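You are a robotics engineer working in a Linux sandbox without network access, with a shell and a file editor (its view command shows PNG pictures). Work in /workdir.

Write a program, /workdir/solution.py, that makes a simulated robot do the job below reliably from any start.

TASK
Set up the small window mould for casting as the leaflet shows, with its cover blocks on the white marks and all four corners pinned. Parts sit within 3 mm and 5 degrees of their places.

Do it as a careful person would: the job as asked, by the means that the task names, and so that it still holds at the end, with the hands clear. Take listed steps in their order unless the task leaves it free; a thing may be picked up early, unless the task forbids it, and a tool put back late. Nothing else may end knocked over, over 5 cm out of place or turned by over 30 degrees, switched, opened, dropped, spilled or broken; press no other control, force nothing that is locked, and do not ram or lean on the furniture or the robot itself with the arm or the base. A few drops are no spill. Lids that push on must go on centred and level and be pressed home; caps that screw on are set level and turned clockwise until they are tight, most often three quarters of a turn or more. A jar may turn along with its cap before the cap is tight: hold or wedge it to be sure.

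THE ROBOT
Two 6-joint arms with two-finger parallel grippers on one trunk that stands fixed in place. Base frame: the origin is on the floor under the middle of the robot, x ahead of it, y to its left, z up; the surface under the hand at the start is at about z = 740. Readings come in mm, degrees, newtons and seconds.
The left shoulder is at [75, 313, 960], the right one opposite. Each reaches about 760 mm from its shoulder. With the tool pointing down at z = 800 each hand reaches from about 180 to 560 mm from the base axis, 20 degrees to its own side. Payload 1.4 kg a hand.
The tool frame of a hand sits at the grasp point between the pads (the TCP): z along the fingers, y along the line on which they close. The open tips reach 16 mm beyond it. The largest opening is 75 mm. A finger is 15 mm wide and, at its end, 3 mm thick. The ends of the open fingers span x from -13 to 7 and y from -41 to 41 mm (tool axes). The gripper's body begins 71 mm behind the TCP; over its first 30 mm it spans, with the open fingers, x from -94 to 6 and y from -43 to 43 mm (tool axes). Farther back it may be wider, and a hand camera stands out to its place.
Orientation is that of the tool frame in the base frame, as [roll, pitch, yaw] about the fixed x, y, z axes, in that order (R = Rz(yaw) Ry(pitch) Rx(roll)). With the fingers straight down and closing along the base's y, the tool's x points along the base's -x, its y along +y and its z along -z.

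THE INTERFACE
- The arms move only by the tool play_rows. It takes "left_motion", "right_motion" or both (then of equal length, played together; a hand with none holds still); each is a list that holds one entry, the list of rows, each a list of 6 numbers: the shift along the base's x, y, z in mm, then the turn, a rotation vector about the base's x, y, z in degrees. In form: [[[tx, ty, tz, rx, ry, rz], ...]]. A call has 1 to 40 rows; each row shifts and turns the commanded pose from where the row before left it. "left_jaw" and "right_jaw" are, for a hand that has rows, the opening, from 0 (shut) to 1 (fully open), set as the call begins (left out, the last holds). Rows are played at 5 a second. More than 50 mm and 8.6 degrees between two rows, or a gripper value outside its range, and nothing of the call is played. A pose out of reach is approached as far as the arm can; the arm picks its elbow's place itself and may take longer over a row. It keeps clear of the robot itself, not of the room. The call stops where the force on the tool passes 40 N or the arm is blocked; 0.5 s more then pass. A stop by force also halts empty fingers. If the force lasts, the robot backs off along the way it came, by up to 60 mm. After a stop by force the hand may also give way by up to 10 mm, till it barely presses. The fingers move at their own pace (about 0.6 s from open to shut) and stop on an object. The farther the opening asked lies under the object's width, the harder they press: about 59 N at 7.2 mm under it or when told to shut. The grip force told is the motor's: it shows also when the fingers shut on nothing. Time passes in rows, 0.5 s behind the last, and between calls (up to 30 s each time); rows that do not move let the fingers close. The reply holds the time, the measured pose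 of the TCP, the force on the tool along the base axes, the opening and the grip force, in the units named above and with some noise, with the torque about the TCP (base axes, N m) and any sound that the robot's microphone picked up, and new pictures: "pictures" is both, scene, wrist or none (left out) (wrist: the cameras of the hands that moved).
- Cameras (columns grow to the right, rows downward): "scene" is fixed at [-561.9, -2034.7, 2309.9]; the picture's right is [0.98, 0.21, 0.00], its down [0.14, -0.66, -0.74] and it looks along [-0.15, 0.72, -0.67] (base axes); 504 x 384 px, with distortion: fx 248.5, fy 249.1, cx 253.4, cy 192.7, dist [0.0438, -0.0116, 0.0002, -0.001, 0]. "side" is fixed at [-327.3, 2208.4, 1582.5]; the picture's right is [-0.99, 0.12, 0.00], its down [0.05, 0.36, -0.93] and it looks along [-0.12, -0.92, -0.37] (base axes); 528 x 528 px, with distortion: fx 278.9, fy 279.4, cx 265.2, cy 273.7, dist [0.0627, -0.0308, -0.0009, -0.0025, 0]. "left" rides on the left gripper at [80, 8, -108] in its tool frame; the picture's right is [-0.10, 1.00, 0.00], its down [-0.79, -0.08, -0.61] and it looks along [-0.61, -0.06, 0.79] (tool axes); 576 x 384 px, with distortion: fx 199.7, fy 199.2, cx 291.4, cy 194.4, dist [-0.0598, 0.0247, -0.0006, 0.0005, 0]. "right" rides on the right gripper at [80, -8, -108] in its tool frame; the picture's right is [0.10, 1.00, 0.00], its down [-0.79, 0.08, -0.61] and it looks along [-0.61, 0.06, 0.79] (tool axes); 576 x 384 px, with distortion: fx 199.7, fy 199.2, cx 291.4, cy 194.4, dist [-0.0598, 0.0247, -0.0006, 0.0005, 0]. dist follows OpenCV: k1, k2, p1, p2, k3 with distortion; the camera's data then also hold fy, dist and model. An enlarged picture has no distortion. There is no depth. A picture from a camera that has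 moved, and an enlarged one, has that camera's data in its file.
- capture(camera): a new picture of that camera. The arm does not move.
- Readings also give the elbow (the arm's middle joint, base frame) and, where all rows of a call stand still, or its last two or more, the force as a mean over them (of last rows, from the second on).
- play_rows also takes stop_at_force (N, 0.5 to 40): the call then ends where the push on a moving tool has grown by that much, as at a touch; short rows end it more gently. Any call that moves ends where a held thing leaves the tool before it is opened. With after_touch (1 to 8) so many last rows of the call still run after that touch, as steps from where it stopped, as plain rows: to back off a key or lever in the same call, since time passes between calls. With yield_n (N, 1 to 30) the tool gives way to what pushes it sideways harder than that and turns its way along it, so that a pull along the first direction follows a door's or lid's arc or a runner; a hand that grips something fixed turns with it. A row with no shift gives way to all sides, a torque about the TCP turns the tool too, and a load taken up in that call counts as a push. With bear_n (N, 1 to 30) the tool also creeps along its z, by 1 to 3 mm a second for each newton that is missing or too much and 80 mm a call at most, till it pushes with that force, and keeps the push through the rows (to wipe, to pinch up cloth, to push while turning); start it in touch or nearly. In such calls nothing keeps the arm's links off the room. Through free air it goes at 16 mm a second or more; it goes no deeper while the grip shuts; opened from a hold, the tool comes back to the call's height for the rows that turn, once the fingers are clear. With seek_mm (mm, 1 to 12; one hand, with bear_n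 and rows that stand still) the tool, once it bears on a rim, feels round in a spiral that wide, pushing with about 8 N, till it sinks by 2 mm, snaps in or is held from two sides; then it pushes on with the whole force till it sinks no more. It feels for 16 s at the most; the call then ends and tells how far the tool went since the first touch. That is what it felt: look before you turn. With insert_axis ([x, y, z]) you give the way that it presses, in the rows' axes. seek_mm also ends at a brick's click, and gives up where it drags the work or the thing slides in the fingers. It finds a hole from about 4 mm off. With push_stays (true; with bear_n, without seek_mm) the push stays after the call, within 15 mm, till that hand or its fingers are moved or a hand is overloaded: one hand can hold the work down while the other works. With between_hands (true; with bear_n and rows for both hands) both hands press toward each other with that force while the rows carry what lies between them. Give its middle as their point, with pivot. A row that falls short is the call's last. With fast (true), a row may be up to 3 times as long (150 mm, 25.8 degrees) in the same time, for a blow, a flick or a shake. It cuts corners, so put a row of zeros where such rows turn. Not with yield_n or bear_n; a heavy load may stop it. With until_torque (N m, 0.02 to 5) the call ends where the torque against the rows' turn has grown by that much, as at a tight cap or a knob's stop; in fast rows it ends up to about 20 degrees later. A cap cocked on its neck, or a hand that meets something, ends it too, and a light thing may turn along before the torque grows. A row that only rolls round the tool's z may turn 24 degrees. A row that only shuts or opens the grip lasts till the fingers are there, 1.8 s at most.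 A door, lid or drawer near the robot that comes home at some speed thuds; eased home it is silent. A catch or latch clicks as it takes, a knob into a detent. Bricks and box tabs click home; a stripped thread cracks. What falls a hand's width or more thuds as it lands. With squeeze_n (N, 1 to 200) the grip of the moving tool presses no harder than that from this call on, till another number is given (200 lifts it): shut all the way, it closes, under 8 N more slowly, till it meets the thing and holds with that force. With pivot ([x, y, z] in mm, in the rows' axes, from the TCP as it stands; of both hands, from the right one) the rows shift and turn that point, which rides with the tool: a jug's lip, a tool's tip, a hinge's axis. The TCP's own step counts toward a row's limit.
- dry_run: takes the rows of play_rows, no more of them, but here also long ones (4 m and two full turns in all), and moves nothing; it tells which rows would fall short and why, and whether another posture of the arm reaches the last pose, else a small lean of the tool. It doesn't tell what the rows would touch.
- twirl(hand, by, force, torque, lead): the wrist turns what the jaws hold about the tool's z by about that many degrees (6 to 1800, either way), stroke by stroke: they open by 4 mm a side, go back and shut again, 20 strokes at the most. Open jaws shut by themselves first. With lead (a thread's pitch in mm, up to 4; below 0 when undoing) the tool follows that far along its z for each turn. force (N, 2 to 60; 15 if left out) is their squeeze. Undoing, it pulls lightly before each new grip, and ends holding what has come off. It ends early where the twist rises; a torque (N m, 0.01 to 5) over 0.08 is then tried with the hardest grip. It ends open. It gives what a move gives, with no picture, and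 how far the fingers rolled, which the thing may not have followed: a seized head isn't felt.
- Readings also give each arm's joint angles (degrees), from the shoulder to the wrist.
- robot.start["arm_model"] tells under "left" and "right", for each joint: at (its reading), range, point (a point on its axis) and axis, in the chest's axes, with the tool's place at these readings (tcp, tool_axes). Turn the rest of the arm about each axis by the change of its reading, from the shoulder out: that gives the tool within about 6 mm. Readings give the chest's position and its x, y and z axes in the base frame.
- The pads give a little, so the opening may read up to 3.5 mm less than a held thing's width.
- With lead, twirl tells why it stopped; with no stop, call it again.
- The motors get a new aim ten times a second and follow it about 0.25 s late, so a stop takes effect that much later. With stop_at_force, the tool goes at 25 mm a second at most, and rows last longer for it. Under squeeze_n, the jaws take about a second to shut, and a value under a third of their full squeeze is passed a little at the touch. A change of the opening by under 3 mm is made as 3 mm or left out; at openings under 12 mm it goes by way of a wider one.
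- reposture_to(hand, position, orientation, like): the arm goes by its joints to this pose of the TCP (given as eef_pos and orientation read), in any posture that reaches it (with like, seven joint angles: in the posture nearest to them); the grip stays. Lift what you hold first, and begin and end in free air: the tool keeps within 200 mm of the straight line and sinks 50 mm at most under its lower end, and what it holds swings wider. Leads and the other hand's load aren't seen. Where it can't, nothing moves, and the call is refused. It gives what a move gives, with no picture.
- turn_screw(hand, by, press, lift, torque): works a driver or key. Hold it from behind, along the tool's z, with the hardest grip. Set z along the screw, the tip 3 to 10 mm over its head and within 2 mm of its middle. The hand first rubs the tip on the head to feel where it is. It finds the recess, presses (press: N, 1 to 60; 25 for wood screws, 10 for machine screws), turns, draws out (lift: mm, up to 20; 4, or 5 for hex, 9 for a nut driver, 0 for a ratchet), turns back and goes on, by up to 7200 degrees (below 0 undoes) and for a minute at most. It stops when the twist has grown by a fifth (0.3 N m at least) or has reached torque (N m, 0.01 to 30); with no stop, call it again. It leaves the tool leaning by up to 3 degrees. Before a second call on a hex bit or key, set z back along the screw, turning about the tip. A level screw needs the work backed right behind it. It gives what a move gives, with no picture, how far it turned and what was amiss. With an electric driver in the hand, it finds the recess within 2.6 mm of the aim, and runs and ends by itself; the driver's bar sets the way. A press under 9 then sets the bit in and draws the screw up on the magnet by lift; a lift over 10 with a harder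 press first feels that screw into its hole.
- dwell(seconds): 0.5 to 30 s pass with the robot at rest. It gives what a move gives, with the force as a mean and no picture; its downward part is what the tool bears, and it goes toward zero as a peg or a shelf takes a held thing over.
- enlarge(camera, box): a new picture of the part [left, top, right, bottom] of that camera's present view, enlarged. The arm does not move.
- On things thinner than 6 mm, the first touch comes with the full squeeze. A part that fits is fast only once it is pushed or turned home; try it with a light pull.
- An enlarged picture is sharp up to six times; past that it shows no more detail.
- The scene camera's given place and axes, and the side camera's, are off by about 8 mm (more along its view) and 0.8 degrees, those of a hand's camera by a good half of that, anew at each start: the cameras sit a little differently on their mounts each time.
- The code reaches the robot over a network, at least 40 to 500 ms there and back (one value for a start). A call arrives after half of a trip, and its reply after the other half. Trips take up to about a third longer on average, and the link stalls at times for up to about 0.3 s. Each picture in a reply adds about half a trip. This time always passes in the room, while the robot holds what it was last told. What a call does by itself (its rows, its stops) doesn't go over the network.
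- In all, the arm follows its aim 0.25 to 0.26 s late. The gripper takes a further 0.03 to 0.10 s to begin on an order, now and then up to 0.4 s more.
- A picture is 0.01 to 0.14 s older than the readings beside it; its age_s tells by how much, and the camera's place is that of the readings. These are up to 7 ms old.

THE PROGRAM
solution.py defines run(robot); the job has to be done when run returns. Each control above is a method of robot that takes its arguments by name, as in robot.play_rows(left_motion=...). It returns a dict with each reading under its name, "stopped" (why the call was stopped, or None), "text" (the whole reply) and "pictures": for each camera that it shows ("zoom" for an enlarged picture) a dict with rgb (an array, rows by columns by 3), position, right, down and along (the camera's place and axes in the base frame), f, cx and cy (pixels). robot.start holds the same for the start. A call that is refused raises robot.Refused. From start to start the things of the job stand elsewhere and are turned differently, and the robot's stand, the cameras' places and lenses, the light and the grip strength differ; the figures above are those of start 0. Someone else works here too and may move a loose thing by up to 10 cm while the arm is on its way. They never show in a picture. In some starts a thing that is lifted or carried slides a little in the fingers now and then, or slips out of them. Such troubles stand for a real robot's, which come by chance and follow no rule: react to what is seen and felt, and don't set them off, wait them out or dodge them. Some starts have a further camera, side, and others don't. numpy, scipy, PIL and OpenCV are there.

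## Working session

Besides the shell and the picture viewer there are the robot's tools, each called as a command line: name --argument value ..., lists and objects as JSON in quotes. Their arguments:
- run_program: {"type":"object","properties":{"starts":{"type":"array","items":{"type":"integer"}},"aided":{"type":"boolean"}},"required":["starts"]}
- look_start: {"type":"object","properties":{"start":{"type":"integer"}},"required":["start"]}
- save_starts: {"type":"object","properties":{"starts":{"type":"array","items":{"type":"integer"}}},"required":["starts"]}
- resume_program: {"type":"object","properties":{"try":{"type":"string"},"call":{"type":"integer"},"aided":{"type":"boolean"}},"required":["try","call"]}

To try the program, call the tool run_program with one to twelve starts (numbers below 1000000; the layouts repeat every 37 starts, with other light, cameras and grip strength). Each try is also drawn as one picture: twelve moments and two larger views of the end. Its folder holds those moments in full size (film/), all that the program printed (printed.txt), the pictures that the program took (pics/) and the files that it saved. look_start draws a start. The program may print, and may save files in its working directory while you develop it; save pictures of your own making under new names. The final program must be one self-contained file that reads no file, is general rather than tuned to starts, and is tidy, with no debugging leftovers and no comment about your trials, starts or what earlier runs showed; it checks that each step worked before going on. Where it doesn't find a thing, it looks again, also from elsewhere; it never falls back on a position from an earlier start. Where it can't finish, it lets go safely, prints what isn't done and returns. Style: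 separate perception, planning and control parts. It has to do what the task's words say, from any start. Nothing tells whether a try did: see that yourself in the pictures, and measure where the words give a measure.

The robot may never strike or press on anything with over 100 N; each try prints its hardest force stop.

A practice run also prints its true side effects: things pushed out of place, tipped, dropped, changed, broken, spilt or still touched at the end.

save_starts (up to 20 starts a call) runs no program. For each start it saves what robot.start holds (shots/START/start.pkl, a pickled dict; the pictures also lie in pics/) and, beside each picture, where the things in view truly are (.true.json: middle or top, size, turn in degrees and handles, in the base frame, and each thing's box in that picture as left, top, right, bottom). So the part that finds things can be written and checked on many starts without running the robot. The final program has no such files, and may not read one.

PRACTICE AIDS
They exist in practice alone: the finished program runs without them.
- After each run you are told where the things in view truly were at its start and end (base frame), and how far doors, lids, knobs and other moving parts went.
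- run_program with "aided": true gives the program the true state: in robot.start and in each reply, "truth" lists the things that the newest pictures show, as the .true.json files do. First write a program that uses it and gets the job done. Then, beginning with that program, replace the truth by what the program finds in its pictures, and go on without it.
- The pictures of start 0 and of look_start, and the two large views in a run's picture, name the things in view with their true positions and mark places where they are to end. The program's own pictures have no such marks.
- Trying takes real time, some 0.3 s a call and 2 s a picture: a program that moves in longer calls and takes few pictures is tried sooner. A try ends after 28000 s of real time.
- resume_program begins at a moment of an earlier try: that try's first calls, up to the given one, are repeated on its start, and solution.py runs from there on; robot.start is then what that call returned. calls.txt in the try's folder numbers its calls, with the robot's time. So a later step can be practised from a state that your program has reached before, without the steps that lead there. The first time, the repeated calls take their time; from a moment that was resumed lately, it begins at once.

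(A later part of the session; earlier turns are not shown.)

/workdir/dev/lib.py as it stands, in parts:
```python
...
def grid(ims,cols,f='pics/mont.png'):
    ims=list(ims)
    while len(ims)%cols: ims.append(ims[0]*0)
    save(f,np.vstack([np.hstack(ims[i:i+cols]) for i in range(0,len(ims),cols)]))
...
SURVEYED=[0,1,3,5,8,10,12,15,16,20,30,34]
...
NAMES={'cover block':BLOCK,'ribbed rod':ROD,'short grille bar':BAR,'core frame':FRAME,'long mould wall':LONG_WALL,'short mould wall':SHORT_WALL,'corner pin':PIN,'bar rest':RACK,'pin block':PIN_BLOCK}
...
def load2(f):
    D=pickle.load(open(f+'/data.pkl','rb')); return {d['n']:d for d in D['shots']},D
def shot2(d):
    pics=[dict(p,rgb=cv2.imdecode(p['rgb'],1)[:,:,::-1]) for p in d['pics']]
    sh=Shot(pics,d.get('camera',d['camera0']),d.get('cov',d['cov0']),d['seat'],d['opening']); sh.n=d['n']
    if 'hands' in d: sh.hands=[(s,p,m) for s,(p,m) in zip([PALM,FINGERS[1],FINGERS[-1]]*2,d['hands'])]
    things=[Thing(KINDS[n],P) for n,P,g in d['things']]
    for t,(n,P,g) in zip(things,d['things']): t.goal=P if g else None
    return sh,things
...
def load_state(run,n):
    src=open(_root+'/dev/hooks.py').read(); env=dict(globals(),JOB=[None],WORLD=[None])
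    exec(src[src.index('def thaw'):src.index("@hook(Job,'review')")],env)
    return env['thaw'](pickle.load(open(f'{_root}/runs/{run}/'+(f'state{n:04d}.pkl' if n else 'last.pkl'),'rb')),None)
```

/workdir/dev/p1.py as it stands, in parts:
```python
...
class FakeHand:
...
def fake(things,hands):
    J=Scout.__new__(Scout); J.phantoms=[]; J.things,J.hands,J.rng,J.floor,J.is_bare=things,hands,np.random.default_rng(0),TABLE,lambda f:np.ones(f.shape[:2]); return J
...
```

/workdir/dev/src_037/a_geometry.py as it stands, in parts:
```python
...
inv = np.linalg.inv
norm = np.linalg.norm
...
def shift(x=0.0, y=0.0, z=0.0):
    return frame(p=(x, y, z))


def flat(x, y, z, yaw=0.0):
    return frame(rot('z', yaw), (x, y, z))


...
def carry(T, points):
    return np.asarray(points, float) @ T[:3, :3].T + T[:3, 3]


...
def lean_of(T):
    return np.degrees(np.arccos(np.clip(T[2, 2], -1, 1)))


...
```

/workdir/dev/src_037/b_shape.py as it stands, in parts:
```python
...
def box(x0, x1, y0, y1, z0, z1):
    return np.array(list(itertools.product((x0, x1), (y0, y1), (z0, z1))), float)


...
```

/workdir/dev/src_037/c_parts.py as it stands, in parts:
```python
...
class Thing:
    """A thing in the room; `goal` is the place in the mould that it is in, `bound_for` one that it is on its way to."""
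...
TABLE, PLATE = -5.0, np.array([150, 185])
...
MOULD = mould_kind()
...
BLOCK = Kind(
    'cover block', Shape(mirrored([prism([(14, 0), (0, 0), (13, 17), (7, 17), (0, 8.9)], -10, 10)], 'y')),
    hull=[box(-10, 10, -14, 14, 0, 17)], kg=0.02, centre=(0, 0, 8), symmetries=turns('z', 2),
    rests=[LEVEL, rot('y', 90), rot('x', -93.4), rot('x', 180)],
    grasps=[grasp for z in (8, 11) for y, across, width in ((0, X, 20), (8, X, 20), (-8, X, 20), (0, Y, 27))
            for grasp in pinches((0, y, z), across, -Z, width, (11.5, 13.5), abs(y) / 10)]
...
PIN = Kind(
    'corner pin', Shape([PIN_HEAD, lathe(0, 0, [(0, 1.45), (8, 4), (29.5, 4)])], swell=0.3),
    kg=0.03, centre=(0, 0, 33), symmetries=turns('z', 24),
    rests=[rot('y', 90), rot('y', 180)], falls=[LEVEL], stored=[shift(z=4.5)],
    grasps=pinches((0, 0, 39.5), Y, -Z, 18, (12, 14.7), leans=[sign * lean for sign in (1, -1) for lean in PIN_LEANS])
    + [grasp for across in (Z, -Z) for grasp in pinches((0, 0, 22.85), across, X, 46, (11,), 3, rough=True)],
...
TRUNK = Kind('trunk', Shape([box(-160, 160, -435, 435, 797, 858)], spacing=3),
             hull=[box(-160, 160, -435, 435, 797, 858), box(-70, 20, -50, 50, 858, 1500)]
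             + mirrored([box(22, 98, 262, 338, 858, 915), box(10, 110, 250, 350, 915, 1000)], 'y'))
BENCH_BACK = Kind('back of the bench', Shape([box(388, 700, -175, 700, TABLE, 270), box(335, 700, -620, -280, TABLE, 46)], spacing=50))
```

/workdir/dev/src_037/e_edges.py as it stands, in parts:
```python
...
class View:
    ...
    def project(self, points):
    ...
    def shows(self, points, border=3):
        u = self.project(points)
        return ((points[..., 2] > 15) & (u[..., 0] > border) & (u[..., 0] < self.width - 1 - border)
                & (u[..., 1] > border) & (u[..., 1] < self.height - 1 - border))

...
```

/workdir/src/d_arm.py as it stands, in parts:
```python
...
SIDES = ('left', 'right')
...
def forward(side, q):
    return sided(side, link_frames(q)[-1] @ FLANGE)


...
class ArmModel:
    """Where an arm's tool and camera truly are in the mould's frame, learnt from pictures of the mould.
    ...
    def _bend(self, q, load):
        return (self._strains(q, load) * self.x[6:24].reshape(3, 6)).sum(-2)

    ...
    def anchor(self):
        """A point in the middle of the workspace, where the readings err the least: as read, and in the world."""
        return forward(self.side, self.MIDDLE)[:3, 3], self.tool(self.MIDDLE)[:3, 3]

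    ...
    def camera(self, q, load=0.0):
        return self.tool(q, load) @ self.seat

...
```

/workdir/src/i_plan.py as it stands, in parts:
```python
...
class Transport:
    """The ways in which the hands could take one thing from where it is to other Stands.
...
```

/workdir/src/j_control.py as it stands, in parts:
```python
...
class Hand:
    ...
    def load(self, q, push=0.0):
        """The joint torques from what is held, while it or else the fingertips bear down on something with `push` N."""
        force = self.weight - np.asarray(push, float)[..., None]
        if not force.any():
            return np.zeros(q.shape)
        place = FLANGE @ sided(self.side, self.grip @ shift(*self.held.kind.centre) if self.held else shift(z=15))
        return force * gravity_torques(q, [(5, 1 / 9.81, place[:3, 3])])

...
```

```bash
cd /workdir && cat dev/p1.py | head -60; cat dev/p4.py | head -40; ls shots | tr '\n' ' '; cat src/c_parts.py
```

```text
import sys; sys.path.insert(0,'dev')
from lib import *
class FakeHand:
    STIFFNESS=Hand.STIFFNESS; held=None; q=PARKED
    def __init__(s,m): s.model=m; s.side=m.side
def fake(things,hands):
    J=Scout.__new__(Scout); J.phantoms=[]; J.things,J.hands,J.rng,J.floor,J.is_bare=things,hands,np.random.default_rng(0),TABLE,lambda f:np.ones(f.shape[:2]); return J
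def simulate(things,hands,steps=None):
    J=fake(things,hands); P=Planner(J); out=[]
    for k in STEPS:
        if str(STEPS.index(k)) not in (steps or os.environ.get('K','0123456')):
            for t,g in zip(J.all_of(k),k.goals): t.pose=g; t.goal=g
            continue
        line=k.name.split()[0][:5]+':'; t0=time.time()
        for _ in range(14):
            loose=[t for t in J.all_of(k) if t.goal is None]
            if not J.open_goals(k) or not loose: break
            m=P.next_move(k)
            if m is None:
                line+=' FAIL['+' '.join('%.0f,%.0f:%.1f'%(*t.centre[:2],Transport(J,t,[],0).awkwardness) for t in loose)+']'
                for t,g in zip(loose,J.open_goals(k)): t.pose=g; t.goal=g
                break
            lean=lambda T:180-lean_of(T@m.grasp.tool)
            line+=f' {m.hand.side[0]}{m.risk:.1f}({lean(m.start):.0f},{lean(m.end):.0f})'+('HANDOVER' if m.onward else '*' if m.grasp.rough else '')+('' if m.thing.kind is k else m.thing.kind.name)+('' if m.goal is not None else '>%.0f,%.0f'%tuple(m.end[:2,3]))
            m=m.onward or m
            m.thing.pose=m.end; m.thing.goal=m.goal
        out.append(line+(f' {time.time()-t0:.0f}s' if time.time()-t0>5 else ''))
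    return out
def scene(s):
    D=pickle.load(open(RUNS[s]+'/data.pkl','rb'))
    return [Thing(KINDS[n],P) for n,P in pickle.load(open(f'dev/found{s}.pkl','rb'))],[FakeHand(m) for m in models_of(D).values()]
if __name__=='__main__':
  for s in map(int,sys.argv[1:]): print(s,' | '.join(simulate(*scene(s))),flush=True)
# planner on odd situations
from p1 import *
def upto(s,k):
    things,hands=scene(s); J=fake(things,hands)
    for kk in STEPS[:STEPS.index(k)]:
        for t,g in zip(J.all_of(kk),kk.goals): t.pose=g; t.goal=g
    return J
rng=np.random.default_rng(int(sys.argv[2])); k=STEPS[int(sys.argv[1])]
for trial in range(int(sys.argv[3])):
    s=rng.choice([0,3,4,5,6,7,8,9,10,11,12]); J=upto(s,k); ts=J.all_of(k)
    for t,g in zip(ts[1:],k.goals[1:]): t.pose=g; t.goal=g
    t=ts[0]; p0=t.centre
    for _ in range(500):
        i=rng.integers(len(k.lies)); f=rng.uniform(0,0.8); p=p0+f*(carry(k.goals[0],k.centre)-p0)+rng.normal(0,25,3)
        t.pose=flat(p[0],p[1],70,rng.uniform(0,360))@shift(*-carry(k.lies[i],k.centre)[:2])@k.lies[i]
        oth=[o for o in J.things if o is not t]; G=ground_map(oth)
        pts=carry(t.pose,k.painted.points); h=G(pts[:,:2])
        if np.ptp(h)>(1 if k.small else 6): continue
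        t.pose=shift(z=h.max()-70)@t.pose
        if is_possible(t,oth,False): break
    P=Planner(J); t0=time.time(); line=f'{s} lie{i} at {t.centre.round()}:'
    for _ in range(7):
        m=P.next_move(k)
        if m is None: line+=' FAIL %.1f'%Transport(J,t,[],0).awkwardness; break
        lean=lambda T:180-lean_of(T@m.grasp.tool)
        line+=f' {m.hand.side[0]}{m.risk:.1f}({lean(m.start):.0f},{lean(m.end):.0f})'+('HANDOVER' if m.onward else '*' if m.grasp.rough else '')+('' if m.thing.kind is k else m.thing.kind.name)
        m=m.onward or m; m.thing.pose=m.end; m.thing.goal=m.goal
        if not J.open_goals(k): break
        line+='>%.0f,%.0f'%tuple(m.end[:2,3])
    print(line,f'{time.time()-t0:.0f}s',flush=True)
0 1 10 11 12 13 14 15 16 17 18 19 2 20 21 22 23 24 25 26 27 28 29 3 30 31 32 33 34 35 36 4 5 6 7 8 9 
def mirrored(solids, axes='xy'):
    flips = itertools.product(*[(1, -1) if axis in axes else (1,) for axis in 'xyz'])
    return [solid * flip for flip in flips for solid in solids]


def turns(axis, count):
    return [frame(rot(axis, 360 * i / count)) for i in range(count)]


Grasp = collections.namedtuple('Grasp', 'tool width rough cost')
Grasp.__doc__ = """The tool's pose in a thing's frame and the thing's width there. A rough grasp may turn the thing in the jaws."""
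JAW_PLAY = 9.0
LEVEL = np.eye(3)


def pinches(point, across, down, width, depths, cost=0.0, leans=range(-54, 55, 6), rough=False):
    """Grasps that close along `across` on a point, which lies `depth` from the TCP towards the fingertips.

    A shallower hold costs more.
    """
    upright = np.c_[np.cross(across, down), across, down]
    return [Grasp(frame(upright @ rot('y', lean), point) @ shift(0.5, 0, -depth), width, rough, cost + depth / 10)
            for lean, depth in itertools.product(leans, depths)]


class Kind:
    """What is known beforehand about one kind of thing.

    rests are its poses on a level surface at z = 0, the usual one first; after a fall it may be in one of `lies`.
    stored is its pose in its holder. painted is the part of its shape that has its colour and on which it rests.
    goals are its places in the mould; from `entry` above them it first meets the mould, and `press` N seat it.
    colour is (hue, hue's half width, least and most saturation) against the bench's wood, see Shot.tint.
    """

    def __init__(self, name, shape, hull=None, kg=0.0, centre=(0, 0, 0), symmetries=(IDENTITY,), rests=(LEVEL,), falls=(),
                 stored=(), grasps=(), goals=(), entry=0.0, press=0.0, squeeze=200, colour=None, painted=None):
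        self.name, self.shape, self.kg, self.centre, self.colour = name, shape, kg, np.array(centre, float), colour
        self.boxes = np.array([(solid.min(0), solid.max(0)) for solid in hull or shape.solids])
        self.symmetries, self.stored, self.painted = np.array(symmetries), list(stored), painted or shape
        self.lies = [frame(R, (0, 0, -(self.painted.corners @ R[2]).min())) for R in (*rests, *falls)]
        self.rests = self.lies[:len(rests)]
        self.middle = (self.painted.corners.min(0) + self.painted.corners.max(0)) / 2
        self.grasps, self.goals, self.entry, self.press, self.squeeze = list(grasps), list(goals), entry, press, squeeze
        self.radius = norm(shape.corners - self.centre, axis=1).max()
        self.small = self.radius < 50
        self.axes = np.eye(3) if len(symmetries) < 24 else np.eye(3)[[np.ptp(shape.corners, axis=0).argmax()]]
        self.outline = shape.points[np.unique((shape.points / max(self.radius / 12, 4)).round(), axis=0, return_index=True)[1]]


class Thing:
    """A thing in the room; `goal` is the place in the mould that it is in, `bound_for` one that it is on its way to."""

    def __init__(self, kind, pose):
        self.kind, self.pose, self.goal, self.bound_for = kind, pose, None, None

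    @property
    def centre(self):
        return carry(self.pose, self.kind.centre)

    @property
    def features(self):
        """Groups of points that tell best where the thing is: all of a small one, else its two ends."""
        points = self.kind.outline
        ends = [points] if self.kind.small else [points[side * points[:, 0] > points[:, 0].max() - 32] for side in (1, -1)]
        return [carry(self.pose, group) for group in ends]

    def misfit(self, pose):
        """By how many mm and degrees the thing is off a pose."""
        kind = self.kind
        cosines = ((kind.axes @ (pose @ kind.symmetries)[:, :3, :3].transpose(0, 2, 1)) * (kind.axes @ self.pose[:3, :3].T)).sum(2)
        off = carry(inv(pose), self.centre) - kind.centre
        return norm(off * (1, 0.5 if kind.shape.endless else 1, 0.6)), np.degrees(np.arccos(min(cosines.min(1).max(), 1)))


def mould_kind():
    """The pallet with its core. Its frame, on the plate's top with x away from the robot, is the world frame."""
    plate, ends = box(-149.8, 149.8, -184.8, 184.8, -4.6, 0), mirrored([box(-72.5, 72.5, 107.1, 110, 0, 31.9)], 'y')
    notches = (-66, -22, 22, 66)
    lefts = [[(-110, 19.3), (-110, 31.9)]] + [[(y + 6.5, 19.3), (y + 6.5, 28.9), (y + 8.5, 31.9)] for y in notches]
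    rights = [[(y - 6.5, 19.3), (y - 6.5, 28.9), (y - 8.5, 31.9)] for y in notches] + [[(110, 19.3), (110, 31.9)]]
    sides = [box(69.5, 72.5, -110, 110, 0, 19.3)] + [prism(a + b, 69.5, 72.5) for a, b in zip(lefts, rights)]
    post = np.vstack([box(59, 69, 96.5, 106.5, 0, 36), box(59, 65, 96.5, 102.5, 44, 44)[::2]])
    studs = mirrored([post, lathe(127.5, 110, [(0, 3.5), (11, 3.5), (16, 1.4)])])
    marks = [(x, y, 0.1) + np.array([(1, 1, 0), (1, -1, 0), (-1, -1, 0), (-1, 1, 0)]) * (16.1, 13.1, 0) for x, y in MARKS]
    return Kind('mould', Shape([plate] + ends + mirrored(sides, 'x') + studs, marks, spacing=1.5),
                hull=[plate] + ends + mirrored([box(69.5, 72.5, -110, 110, 0, 31.9)], 'x') + studs)


def round_bar(length, radius):
    return Shape([lathe(0, 0, [(-length / 2, radius), (length / 2, radius)])[:, [2, 0, 1]]], swell=0.3, endless=True)


X, Y, Z = np.eye(3)
TABLE, PLATE = -5.0, np.array([150, 185])
MARKS = np.array([(92.5, 100), (92.5, -100), (-92.5, -100), (-92.5, 100)])
MOULD = mould_kind()
TOPPLED = [rot('x', roll) for roll in (90, -90, 30, 60, -45)]

BLOCK = Kind(
    'cover block', Shape(mirrored([prism([(14, 0), (0, 0), (13, 17), (7, 17), (0, 8.9)], -10, 10)], 'y')),
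    hull=[box(-10, 10, -14, 14, 0, 17)], kg=0.02, centre=(0, 0, 8), symmetries=turns('z', 2),
    rests=[LEVEL, rot('y', 90), rot('x', -93.4), rot('x', 180)],
    grasps=[grasp for z in (8, 11) for y, across, width in ((0, X, 20), (8, X, 20), (-8, X, 20), (0, Y, 27))
            for grasp in pinches((0, y, z), across, -Z, width, (11.5, 13.5), abs(y) / 10)]
    + [grasp for y in (12, -12) for grasp in pinches((0, y, 12.5), X, -Z, 20, (13.5,), 1.6)]
    + [grasp for across, width in ((X, 20), (Y, 27))
       for grasp in pinches((0, 0, 8.5), across, Z, width, (12.5,), 0.5, range(-120, 121, 6))],
    goals=[flat(x, y, 0, 90) for x, y in MARKS], squeeze=20, colour=(139, 28, 0.035, 0.2))
ROD = Kind(
    'ribbed rod', round_bar(270, 2.8), kg=0.06, symmetries=[a @ b for a in turns('z', 2) for b in turns('x', 24)],
    stored=[shift(z=19)], grasps=pinches((0, 0, 0), Y, -Z, 6, (9, 12, 14)),
    goals=[flat(x, 0, 13.5, 90) for x in (92.5, -92.5)], entry=6.5, colour=(-25, 16, 0.08, 0.5))
BAR = Kind(
    'grille bar', round_bar(200, 6), kg=0.178, symmetries=ROD.symmetries,
    stored=[shift(z=22)], grasps=pinches((0, 0, 0), Y, -Z, 12, (8, 12, 14)),
    goals=[flat(0, y, 25.4) for y in (66, 22, -22, -66)], entry=12.5, colour=(130, 22, 0.055, 0.3))
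FRAME = Kind(
    'core frame', Shape(mirrored([box(-110, 110, 69.5, 72.5, 0, 18)], 'y') + mirrored([box(107, 110, -72.5, 72.5, 0, 18)], 'x')
                        + [box(-7.5, 7.5, -72.5, 72.5, 2.5, 18)]),
    kg=0.43, centre=(0, 0, 10.5), symmetries=turns('z', 2),
    grasps=[grasp for y in (0, 22, -22, 44, -44) for grasp in pinches((0, y, 14.5), X, -Z, 15, (5, 9, 12), abs(y) / 20)]
    + [grasp for x in (-22, 22) for grasp in pinches((x, 71, 11), Y, -Z, 3, (7,), 3, rough=True)],
    goals=[flat(0, 0, 31.9, 90)], entry=12.5, press=2, colour=(-86, 15, 0.11, 9))
BY_THE_FOOT = [grasp for across in (Z, -Z) for grasp in pinches((0, 16, 1.5), across, -Y, 3, (7, 11), 1, rough=True)]
LONG_WALL = Kind(
    'long wall', Shape([box(-176, 176, 0, 3, 0, 50), box(-176, 176, 0, 25, 0, 3)] + mirrored([box(151.3, 176, 0, 27, 47, 50)], 'x'),
                       bores=[(1, 110, 15, 0, 3, 4.4), (1, -110, 15, 0, 3, 4.4), (2, 164, 15, 47, 50, 4.7), (3, -164, 15, 47, 50, 4.7)]),
    kg=0.6, centre=(0, 5.7, 19), falls=TOPPLED,
    grasps=[grasp for across in (Y, -Y) for grasp in pinches((0, 1.5, 41), across, -Z, 3, (2, 8, 12))] + BY_THE_FOOT,
    goals=[flat(112.5, 0, 0, -90), flat(-112.5, 0, 0, 90)], entry=16, press=2, colour=(125, 15, 0.16, 9))
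SHORT_WALL = Kind(
    'short wall', Shape([box(-139.5, 139.5, 0, 26, 50, 53), box(-112, 112, 0, 3, 0, 50), box(-111, 111, 0, 26, 0, 3)],
                        bores=[(0, 127.5, 14, 50, 53, 4.6), (0, -127.5, 14, 50, 53, 4.6)]),
    kg=0.5, centre=(0, 7.8, 28), falls=TOPPLED,
    grasps=[grasp for across in (Y, -Y) for grasp in pinches((0, 13, 51.5), across, -Z, 26, (2, 6, 10))] + BY_THE_FOOT,
    goals=[flat(0, 150, 0, 0), flat(0, -150, 0, 180)], entry=50, press=2, colour=(-161, 18, 0.08, 9))
PIN_HEAD = lathe(0, 0, [(29.5, 8.85), (45.7, 8.85)])
PIN_LEANS = (8, 24, 36, 40, 44, 48, 52, 56, 62, 70, 80, 90, 100, 110, 118, 124, 130, 135, 140)
PIN = Kind(
    'corner pin', Shape([PIN_HEAD, lathe(0, 0, [(0, 1.45), (8, 4), (29.5, 4)])], swell=0.3),
    kg=0.03, centre=(0, 0, 33), symmetries=turns('z', 24),
    rests=[rot('y', 90), rot('y', 180)], falls=[LEVEL], stored=[shift(z=4.5)],
    grasps=pinches((0, 0, 39.5), Y, -Z, 18, (12, 14.7), leans=[sign * lean for sign in (1, -1) for lean in PIN_LEANS])
    + [grasp for across in (Z, -Z) for grasp in pinches((0, 0, 22.85), across, X, 46, (11,), 3, rough=True)],
    goals=[flat(x, y, 23.5) for x in (127.5, -127.5) for y in (164, -164)], entry=29.5, press=7, squeeze=40,
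    colour=(0, 11, 0.16, 9), painted=Shape([PIN_HEAD]))
STEPS = (BLOCK, ROD, BAR, FRAME, LONG_WALL, SHORT_WALL, PIN)

RACK = Kind('bar rest', Shape(mirrored([box(62, 78, -110, 110, 0, 16)], 'x')),
            hull=mirrored([box(62, 78, -110, 110, 0, 23)], 'x') + [box(-62, 62, -84, 84, 0, 6)],
            centre=(0, 0, 8), symmetries=turns('z', 2), colour=(-56, 15, 0.06, 0.45))
PIN_BLOCK = Kind('pin block', Shape([box(-42, 42, -42, 42, 0, 34)]), centre=(0, 0, 17), symmetries=turns('z', 4),
                 colour=(-60, 18, 0.06, 0.5))
TRUNK = Kind('trunk', Shape([box(-160, 160, -435, 435, 797, 858)], spacing=3),
             hull=[box(-160, 160, -435, 435, 797, 858), box(-70, 20, -50, 50, 858, 1500)]
             + mirrored([box(22, 98, 262, 338, 858, 915), box(10, 110, 250, 350, 915, 1000)], 'y'))
BENCH_BACK = Kind('back of the bench', Shape([box(388, 700, -175, 700, TABLE, 270), box(335, 700, -620, -280, TABLE, 46)], spacing=50))
```

```bash
cd /workdir && export OMP_NUM_THREADS=1 && ls shots/5 shots/5/pics && cat > dev/lay.py <<'E'
from p1 import *
def truth(s):
    out={}
    for f in glob.glob(f'shots/{s}/**/*.true.json',recursive=True):
        d=json.load(open(f)); d=d if isinstance(d,list) else next(v for v in d.values() if isinstance(v,list))
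        for t in d: out[t['name'],tuple(np.round(t['centre'][:2]))]=t
    for r in glob.glob(f'runs/0[12]*_start{s}/data.pkl')[-1:] if os.environ.get('MORE') else ():
        D=pickle.load(open(r,'rb'))
    return list(out.values())
def model(side,W,z4):
    M=ArmModel(side,np.eye(4)); M.robot_place=W; M.x=M.MEAN.copy(); M.x[9]=z4; M.x[:3]=0
    M.offset=(forward('right',M.MIDDLE)-forward('right',M.MIDDLE+M._bend(M.MIDDLE,0.0)*(0,0,1,1,1,1)))[:3,3]
    r,t=M.anchor(); M.x[:3]=r-carry(inv(W),t); return M
if __name__=='__main__':
    for s in range(37):
        T=truth(s); c=collections.Counter(t['name'] for t in T)
        b=[t['centre'][:2] for t in T if t['name']=='mould pallet']
        far=sorted([(round(min(norm(np.array(t['centre'][:2])-(60,y)) for y in (300,-300))),t['name'].split()[-1],*map(int,t['centre'][:2])) for t in T if t['name'] in NAMES],reverse=True)
        print(s,b,[c[n] for n in NAMES],[f for f in far if f[0]>625])
E
python dev/lay.py
```

```text
shots/5:
pics
start.pkl

shots/5/pics:
000_left.json
000_left.png
000_left.true.json
000_right.json
000_right.png
000_right.true.json
000_scene.json
000_scene.png
000_scene.true.json
000_side.json
000_side.png
000_side.true.json
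0 [] [4, 2, 4, 1, 2, 2, 1, 0, 0] []
1 [] [4, 2, 4, 1, 2, 2, 1, 0, 0] [(695, 'frame', 695, -17), (639, 'block', 678, -461)]
2 [] [4, 2, 4, 1, 2, 2, 1, 0, 0] []
3 [] [4, 2, 4, 1, 2, 2, 1, 0, 0] [(682, 'frame', 692, 44), (667, 'pin', 726, 270)]
4 [] [4, 2, 4, 1, 2, 2, 1, 0, 0] [(688, 'frame', 704, 59), (665, 'pin', 720, 219)]
5 [] [4, 2, 4, 1, 2, 2, 1, 0, 0] [(733, 'block', 773, -132)]
6 [] [4, 2, 4, 1, 2, 2, 1, 0, 0] []
7 [] [4, 2, 4, 1, 2, 2, 1, 0, 0] []
8 [] [3, 2, 4, 1, 2, 2, 2, 0, 0] [(643, 'frame', 641, -25)]
9 [] [4, 2, 4, 1, 2, 2, 1, 0, 0] [(660, 'frame', 654, 12)]
10 [] [4, 2, 4, 1, 2, 2, 1, 0, 0] [(647, 'frame', 637, 8)]
11 [] [4, 2, 4, 1, 2, 2, 1, 0, 0] [(694, 'block', 726, -104), (633, 'block', 641, -50)]
12 [] [4, 2, 4, 1, 2, 2, 1, 0, 0] []
13 [] [4, 2, 4, 1, 2, 2, 1, 0, 0] [(631, 'frame', 618, 5)]
14 [] [4, 2, 4, 1, 2, 2, 1, 0, 0] []
15 [] [4, 2, 4, 1, 2, 2, 1, 0, 0] [(718, 'pin', 772, 396), (707, 'block', 746, -129), (681, 'frame', 703, 76), (663, 'block', 720, -242)]
16 [] [3, 2, 4, 1, 2, 2, 2, 0, 0] [(749, 'pin', 808, 257), (736, 'frame', 745, 32), (677, 'pin', 737, 285), (638, 'block', 697, -343)]
17 [] [4, 2, 4, 1, 2, 2, 1, 0, 0] []
18 [] [4, 2, 4, 1, 2, 2, 1, 0, 0] []
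19 [] [4, 2, 4, 1, 2, 2, 1, 0, 0] [(656, 'frame', 685, 100), (634, 'block', 680, -167)]
20 [] [3, 2, 4, 1, 2, 2, 2, 0, 0] [(667, 'block', 662, -12), (635, 'pin', 684, 419)]
21 [] [4, 2, 4, 1, 2, 2, 1, 0, 0] [(639, 'block', 665, -94)]
22 [] [4, 2, 4, 1, 2, 2, 1, 0, 0] []
23 [] [4, 2, 4, 1, 2, 2, 1, 0, 0] [(626, 'block', 612, 4)]
24 [] [4, 2, 4, 1, 2, 2, 1, 0, 0] [(678, 'block', 721, -147), (630, 'block', 656, -96)]
25 [] [4, 2, 4, 1, 2, 2, 1, 0, 0] [(673, 'pin', 731, 347)]
26 [] [4, 2, 4, 1, 2, 2, 1, 0, 0] []
27 [] [4, 2, 4, 1, 2, 2, 1, 0, 0] [(635, 'pin', 683, 424)]
28 [] [4, 2, 4, 1, 2, 2, 1, 0, 0] [(657, 'frame', 653, -16), (628, 'block', 669, -453)]
29 [] [4, 2, 4, 1, 2, 2, 1, 0, 0] [(707, 'frame', 708, -17), (668, 'pin', 728, 306)]
30 [] [4, 2, 4, 1, 2, 2, 1, 0, 0] []
31 [] [4, 2, 4, 1, 2, 2, 1, 0, 0] []
32 [] [4, 2, 4, 1, 2, 2, 1, 0, 0] [(712, 'frame', 710, 9), (668, 'block', 716, -173), (641, 'block', 697, -367)]
33 [] [4, 2, 4, 1, 2, 2, 1, 0, 0] []
34 [] [4, 2, 4, 1, 2, 2, 1, 0, 0] [(673, 'frame', 685, 50), (663, 'block', 695, -109)]
35 [] [4, 2, 4, 1, 2, 2, 1, 0, 0] []
36 [] [4, 2, 4, 1, 2, 2, 1, 0, 0] []
```

```bash
cd /workdir && export OMP_NUM_THREADS=1 && cat > dev/q2.py <<'E'
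from lib import *
best={}
for f in sorted(glob.glob('runs/03[0-7]_start*')):
    st=sorted(glob.glob(f+'/state*.pkl')); s=int(f.split('start')[1])
    if not st: continue
    try: S=pickle.load(open(st[0],'rb'))
    except Exception: continue
    if S['n']>160 or S['world'] is None: continue
    B=inv(S['world']); best[s]=(f,st[0],B[:2,3].round(),[(round(norm(carry(B@t[1],PIN.centre)[:2]-(60,300))),'s' if lean_of(t[1])<20 else '') for t in S['things'] if t[0]=='corner pin'])
for s in sorted(best): print(s,best[s][1][5:],best[s][2],best[s][3])
for s in SURVEYED:
    if s in best: continue
    try: D=pickle.load(open(f'runs/010_start{s}/data.pkl','rb'))
    except Exception: continue
    print(s,sorted({(round(norm(np.array(t['centre'][:2])-(60,300))),t['tilt']>45) for d in D for t in d.get('truth') or [] if t['name']=='corner pin'}))
E
python dev/q2.py
```

```text
0 032_start0/state0077.pkl [330. 150.] [(582, ''), (514, ''), (642, ''), (483, '')]
1 037_start1/state0075.pkl [430.   0.] [(562, 's'), (688, ''), (596, ''), (720, '')]
4 032_start4/state0075.pkl [430. 100.] [(505, ''), (423, ''), (660, ''), (665, '')]
5 035_start5/state0075.pkl [380. 100.] [(644, ''), (434, ''), (610, ''), (569, '')]
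8 037_start8/state0075.pkl [380.   0.] [(297, ''), (521, ''), (677, ''), (576, '')]
9 035_start9/state0075.pkl [380.   0.] [(574, ''), (617, ''), (596, ''), (561, '')]
10 037_start10/state0075.pkl [380. 100.] [(510, ''), (630, ''), (516, ''), (555, '')]
11 037_start11/state0075.pkl [380. 100.] [(639, ''), (510, ''), (598, ''), (452, '')]
12 033_start12/state0075.pkl [330. -50.] [(192, ''), (303, ''), (569, ''), (574, '')]
15 035_start15/state0075.pkl [430. 100.] [(709, ''), (628, ''), (689, ''), (544, '')]
19 037_start19/state0075.pkl [430. 100.] [(500, ''), (710, ''), (515, ''), (600, '')]Traceback (most recent call last):
  File "/workdir/dev/q2.py", line 15, in <module>
    print(s,sorted({(round(norm(np.array(t['centre'][:2])-(60,300))),t['tilt']>45) for d in D for t in d.get('truth') or [] if t['name']=='corner pin'}))
                                                                                                                               ~^^^^^^^^
TypeError: list indices must be integers or slices, not str
```

```bash
cd /workdir && export OMP_NUM_THREADS=1 && cat > dev/q2.py <<'E'
from lay import *
W=inv(flat(430,50,745))
for z4 in (0,-3.5):
  hands=[FakeHand(model(s,W,z4)) for s in SIDES]; print('c',hands[0].model.offset.round(1))
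  for kind in (PIN,BLOCK):
    line=''
    for yaw in ((0,30,60,90,120,150,180) if kind is PIN else (0,15,30,45,60,75,90)):
        res=[]
        for nip,lim in ((0,2.5),(0,4),(0,99),(1,99)):
            lo,hi=500,780
            while hi-lo>3:
                D=(lo+hi)/2; p=carry(W,(60+D,300,740)); t=Thing(kind,flat(*p,yaw)@shift(*-carry(kind.rests[0],kind.middle)[:2])@kind.rests[0])
                a=Transport(fake([t],hands),t,nipping=nip).awkwardness
                lo,hi=(D,hi) if a<lim else (lo,D)
            res.append(round(lo))
        line+=f' {yaw}:'+'/'.join(map(str,res))
    print(kind.name,line)
E
python dev/q2.py; python - <<'E'
import cv2,numpy as np
ims=[cv2.resize(cv2.imread(f'/workdir/shots/{s}/pics/000_scene.png')[70:230,170:410],None,fx=3,fy=3,interpolation=cv2.INTER_CUBIC) for s in (5,16)]
cv2.imwrite('/workdir/pics/mont.png',np.hstack(ims))
E
ls runs/037_start1/film
```

```text
c [-0.4  0.   0. ]
corner pin  0:695/697/697/736 30:673/701/701/747 60:640/688/723/747 90:658/712/714/747 120:638/690/725/747 150:675/703/703/747 180:699/701/701/747
cover block  0:690/710/710/749 15:684/703/706/749 30:668/686/686/747 45:640/660/664/745 60:668/692/697/745 75:684/712/717/745 90:690/719/723/738
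c [-15.2   0.    2.2]
corner pin  0:671/673/673/712 30:649/677/677/723 60:616/664/699/723 90:633/688/690/723 120:616/666/701/723 150:653/679/679/723 180:675/677/677/723
cover block  0:666/686/686/723 15:660/679/682/723 30:644/662/662/723 45:616/636/640/721 60:644/668/673/721 75:660/688/692/721 90:666/695/699/714
00_0s.png
01_46s.png
02_85s.png
03_158s.png
04_235s.png
05_366s.png
06_511s.png
07_712s.png
08_929s.png
09_1153s.png
10_1363s.png
11_1571s.png
```

```bash
cd /workdir && export OMP_NUM_THREADS=1 && cat > dev/top.py <<'E'
from lib import *
def draw(things,extra=(),k=0.62,title=''):
    im=np.full((int(720*k),int(1250*k),3),255,np.uint8); px=lambda p:np.rint(np.c_[(625-p[:,1])*k,(500-p[:,0])*k]).astype(np.int32)
    for t,col in [(t,(150,150,150) if t.kind in(TRUNK,BENCH_BACK,MOULD) else (0,0,0)) for t in things]+list(extra):
        for lo,hi in t.kind.boxes: cv2.polylines(im,[cv2.convexHull(px(carry(t.pose,box(*np.c_[lo,hi].ravel()))))],True,col,1)
    cv2.putText(im,title,(5,20),0,.6,(255,0,0),1); return im
if __name__=='__main__':
    ims=[]
    for r in sys.argv[1:]:
        J=load_state(r,int(sorted(glob.glob(f'runs/{r}/state*'))[0][-8:-4])); ims.append(draw(J.things,title=r))
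    grid(ims,2)
E
python dev/top.py 037_start1 035_start5 035_start15 037_start19 037_start11 032_start4
```

```text
(no output)
```

View /workdir/pics/mont.png

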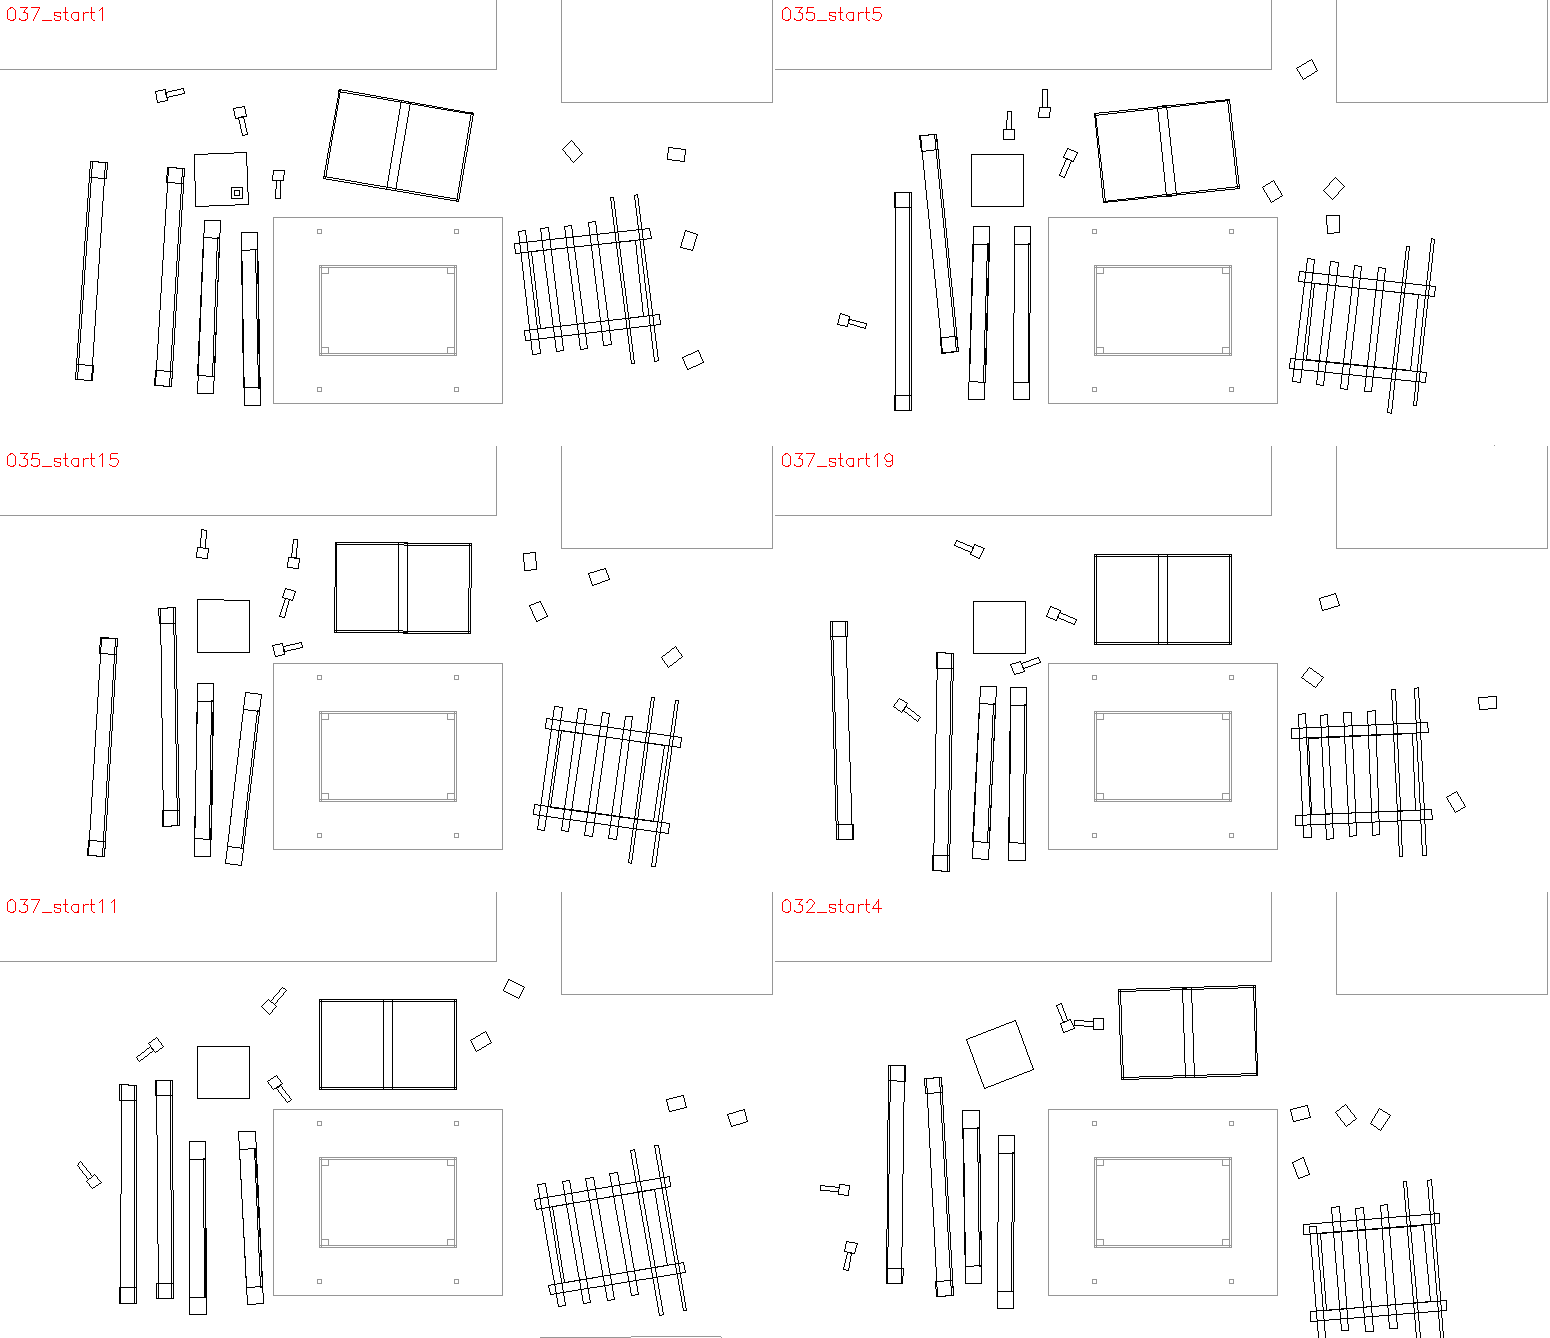

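look_start --start 5

```text
t: 0.0
left_eef_pos: [328.3, 221.2, 954.9]
left_orientation: [179.7, 0.4, -180.0]
left_wrist_force: [0.2, -0.1, -0.6]
left_moment: [-0.02, 0.0, 0.0]
left_opening: 75.0
left_gripper_force: 0.0
left_joint angles: [14.4, 10.9, 0.0, 98.3, 70.5, 90.4, 14.4]
left_elbow: [128.1, 283.0, 1219.1]
right_eef_pos: [309.5, -114.0, 956.1]
right_orientation: [180.0, -0.8, -179.6]
right_wrist_force: [-0.3, 0.1, -1.2]
right_moment: [-0.01, -0.01, 0.03]
right_opening: 75.0
right_gripper_force: 0.0
right_joint angles: [32.2, 17.4, 0.0, 90.0, 73.3, 89.6, 31.8]
right_elbow: [144.0, -247.0, 1212.0]
chest position: [-0.0, -0.1, 960.0]
chest axes: [[1.0, 0.0004, 0.0], [-0.0004, 1.0, 0.0], [0.0, 0.0, 1.0]]
pictures: runs/043_start5/pics/000_scene.png, runs/043_start5/pics/000_right.png, runs/043_start5/pics/000_left.png, runs/043_start5/pics/000_side.png
```

```bash
cd /workdir && export OMP_NUM_THREADS=1 && python - <<'E'
import cv2,numpy as np,glob
f=sorted(glob.glob('/workdir/runs/037_start1/film/*'))[0]; im=cv2.imread(f); print(im.shape)
im=cv2.imread('/workdir/runs/037_start1/film.png'); print(im.shape)
h,w=im.shape[:2]; cv2.imwrite('/workdir/pics/mont.png',im[int(h*0.55):])
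E
```

```text
(400, 640, 3)
(1000, 1280, 3)
```

View /workdir/pics/mont.png

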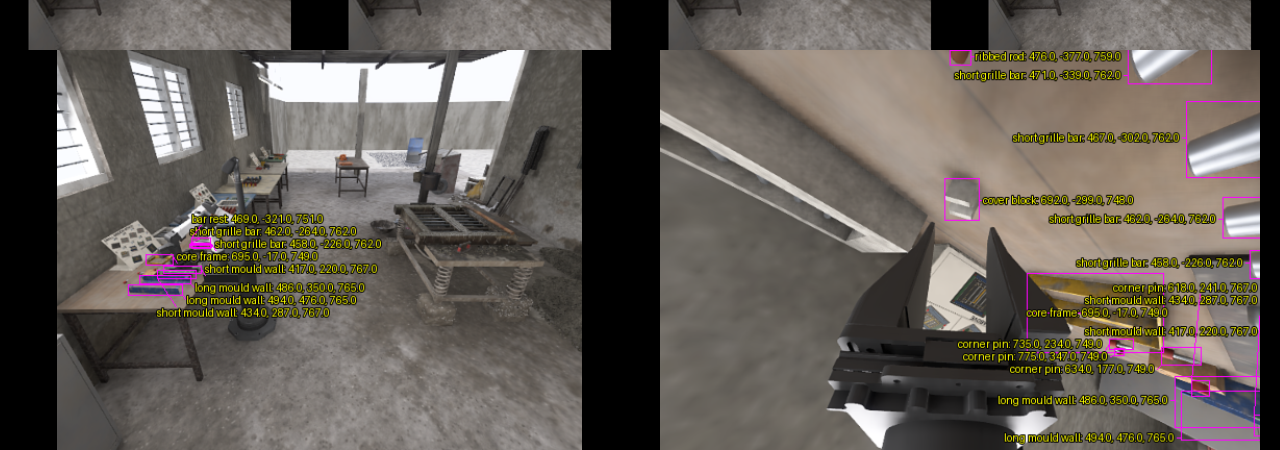

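```bash
cd /workdir && export OMP_NUM_THREADS=1 && cat > dev/q2.py <<'E'
from lib import *
ims=[]
X_,Y_=np.meshgrid(np.arange(560,200,-1.2),np.arange(720,-620,-1.2),indexing='ij'); P=np.stack([X_,Y_,0*X_+TABLE],-1).reshape(-1,3)
for r in ('037_start1','035_start5','037_start19','037_start8'):
    S,D=load2('runs/'+r); best=np.zeros(len(P)); out=np.zeros((len(P),3),np.uint8)
    for n in [n for n in sorted(S) if 20<n<80]:
        sh,_=shot2(S[n]); v=sh.views[0]; L=carry(inv(sh.camera),P); ok=v.shows(L); u=v.project(L); ok&=~((u[:,1]>150)&(np.abs(u[:,0]-288)<150))
        w=ok*(sh.camera[2,3]/norm(L,axis=1))**3/norm(L,axis=1); m=w>best; best[m]=w[m]; out[m]=v.rgb[u[m,1].astype(int).clip(0,383),u[m,0].astype(int).clip(0,575)]
    im=out.reshape(X_.shape+(3,)).copy()
    for x in (300,400,500): cv2.line(im,(0,int((560-x)/1.2)),(2000,int((560-x)/1.2)),(0,255,0),1)
    for y in range(-600,701,100): cv2.putText(im,str(y),(int((720-y)/1.2),295),0,.4,(255,255,0),1); cv2.line(im,(int((720-y)/1.2),0),(int((720-y)/1.2),300),(0,255,0),1)
    ims.append(im)
grid(ims,1)
E
python dev/q2.py
```

```text
(no output)
```

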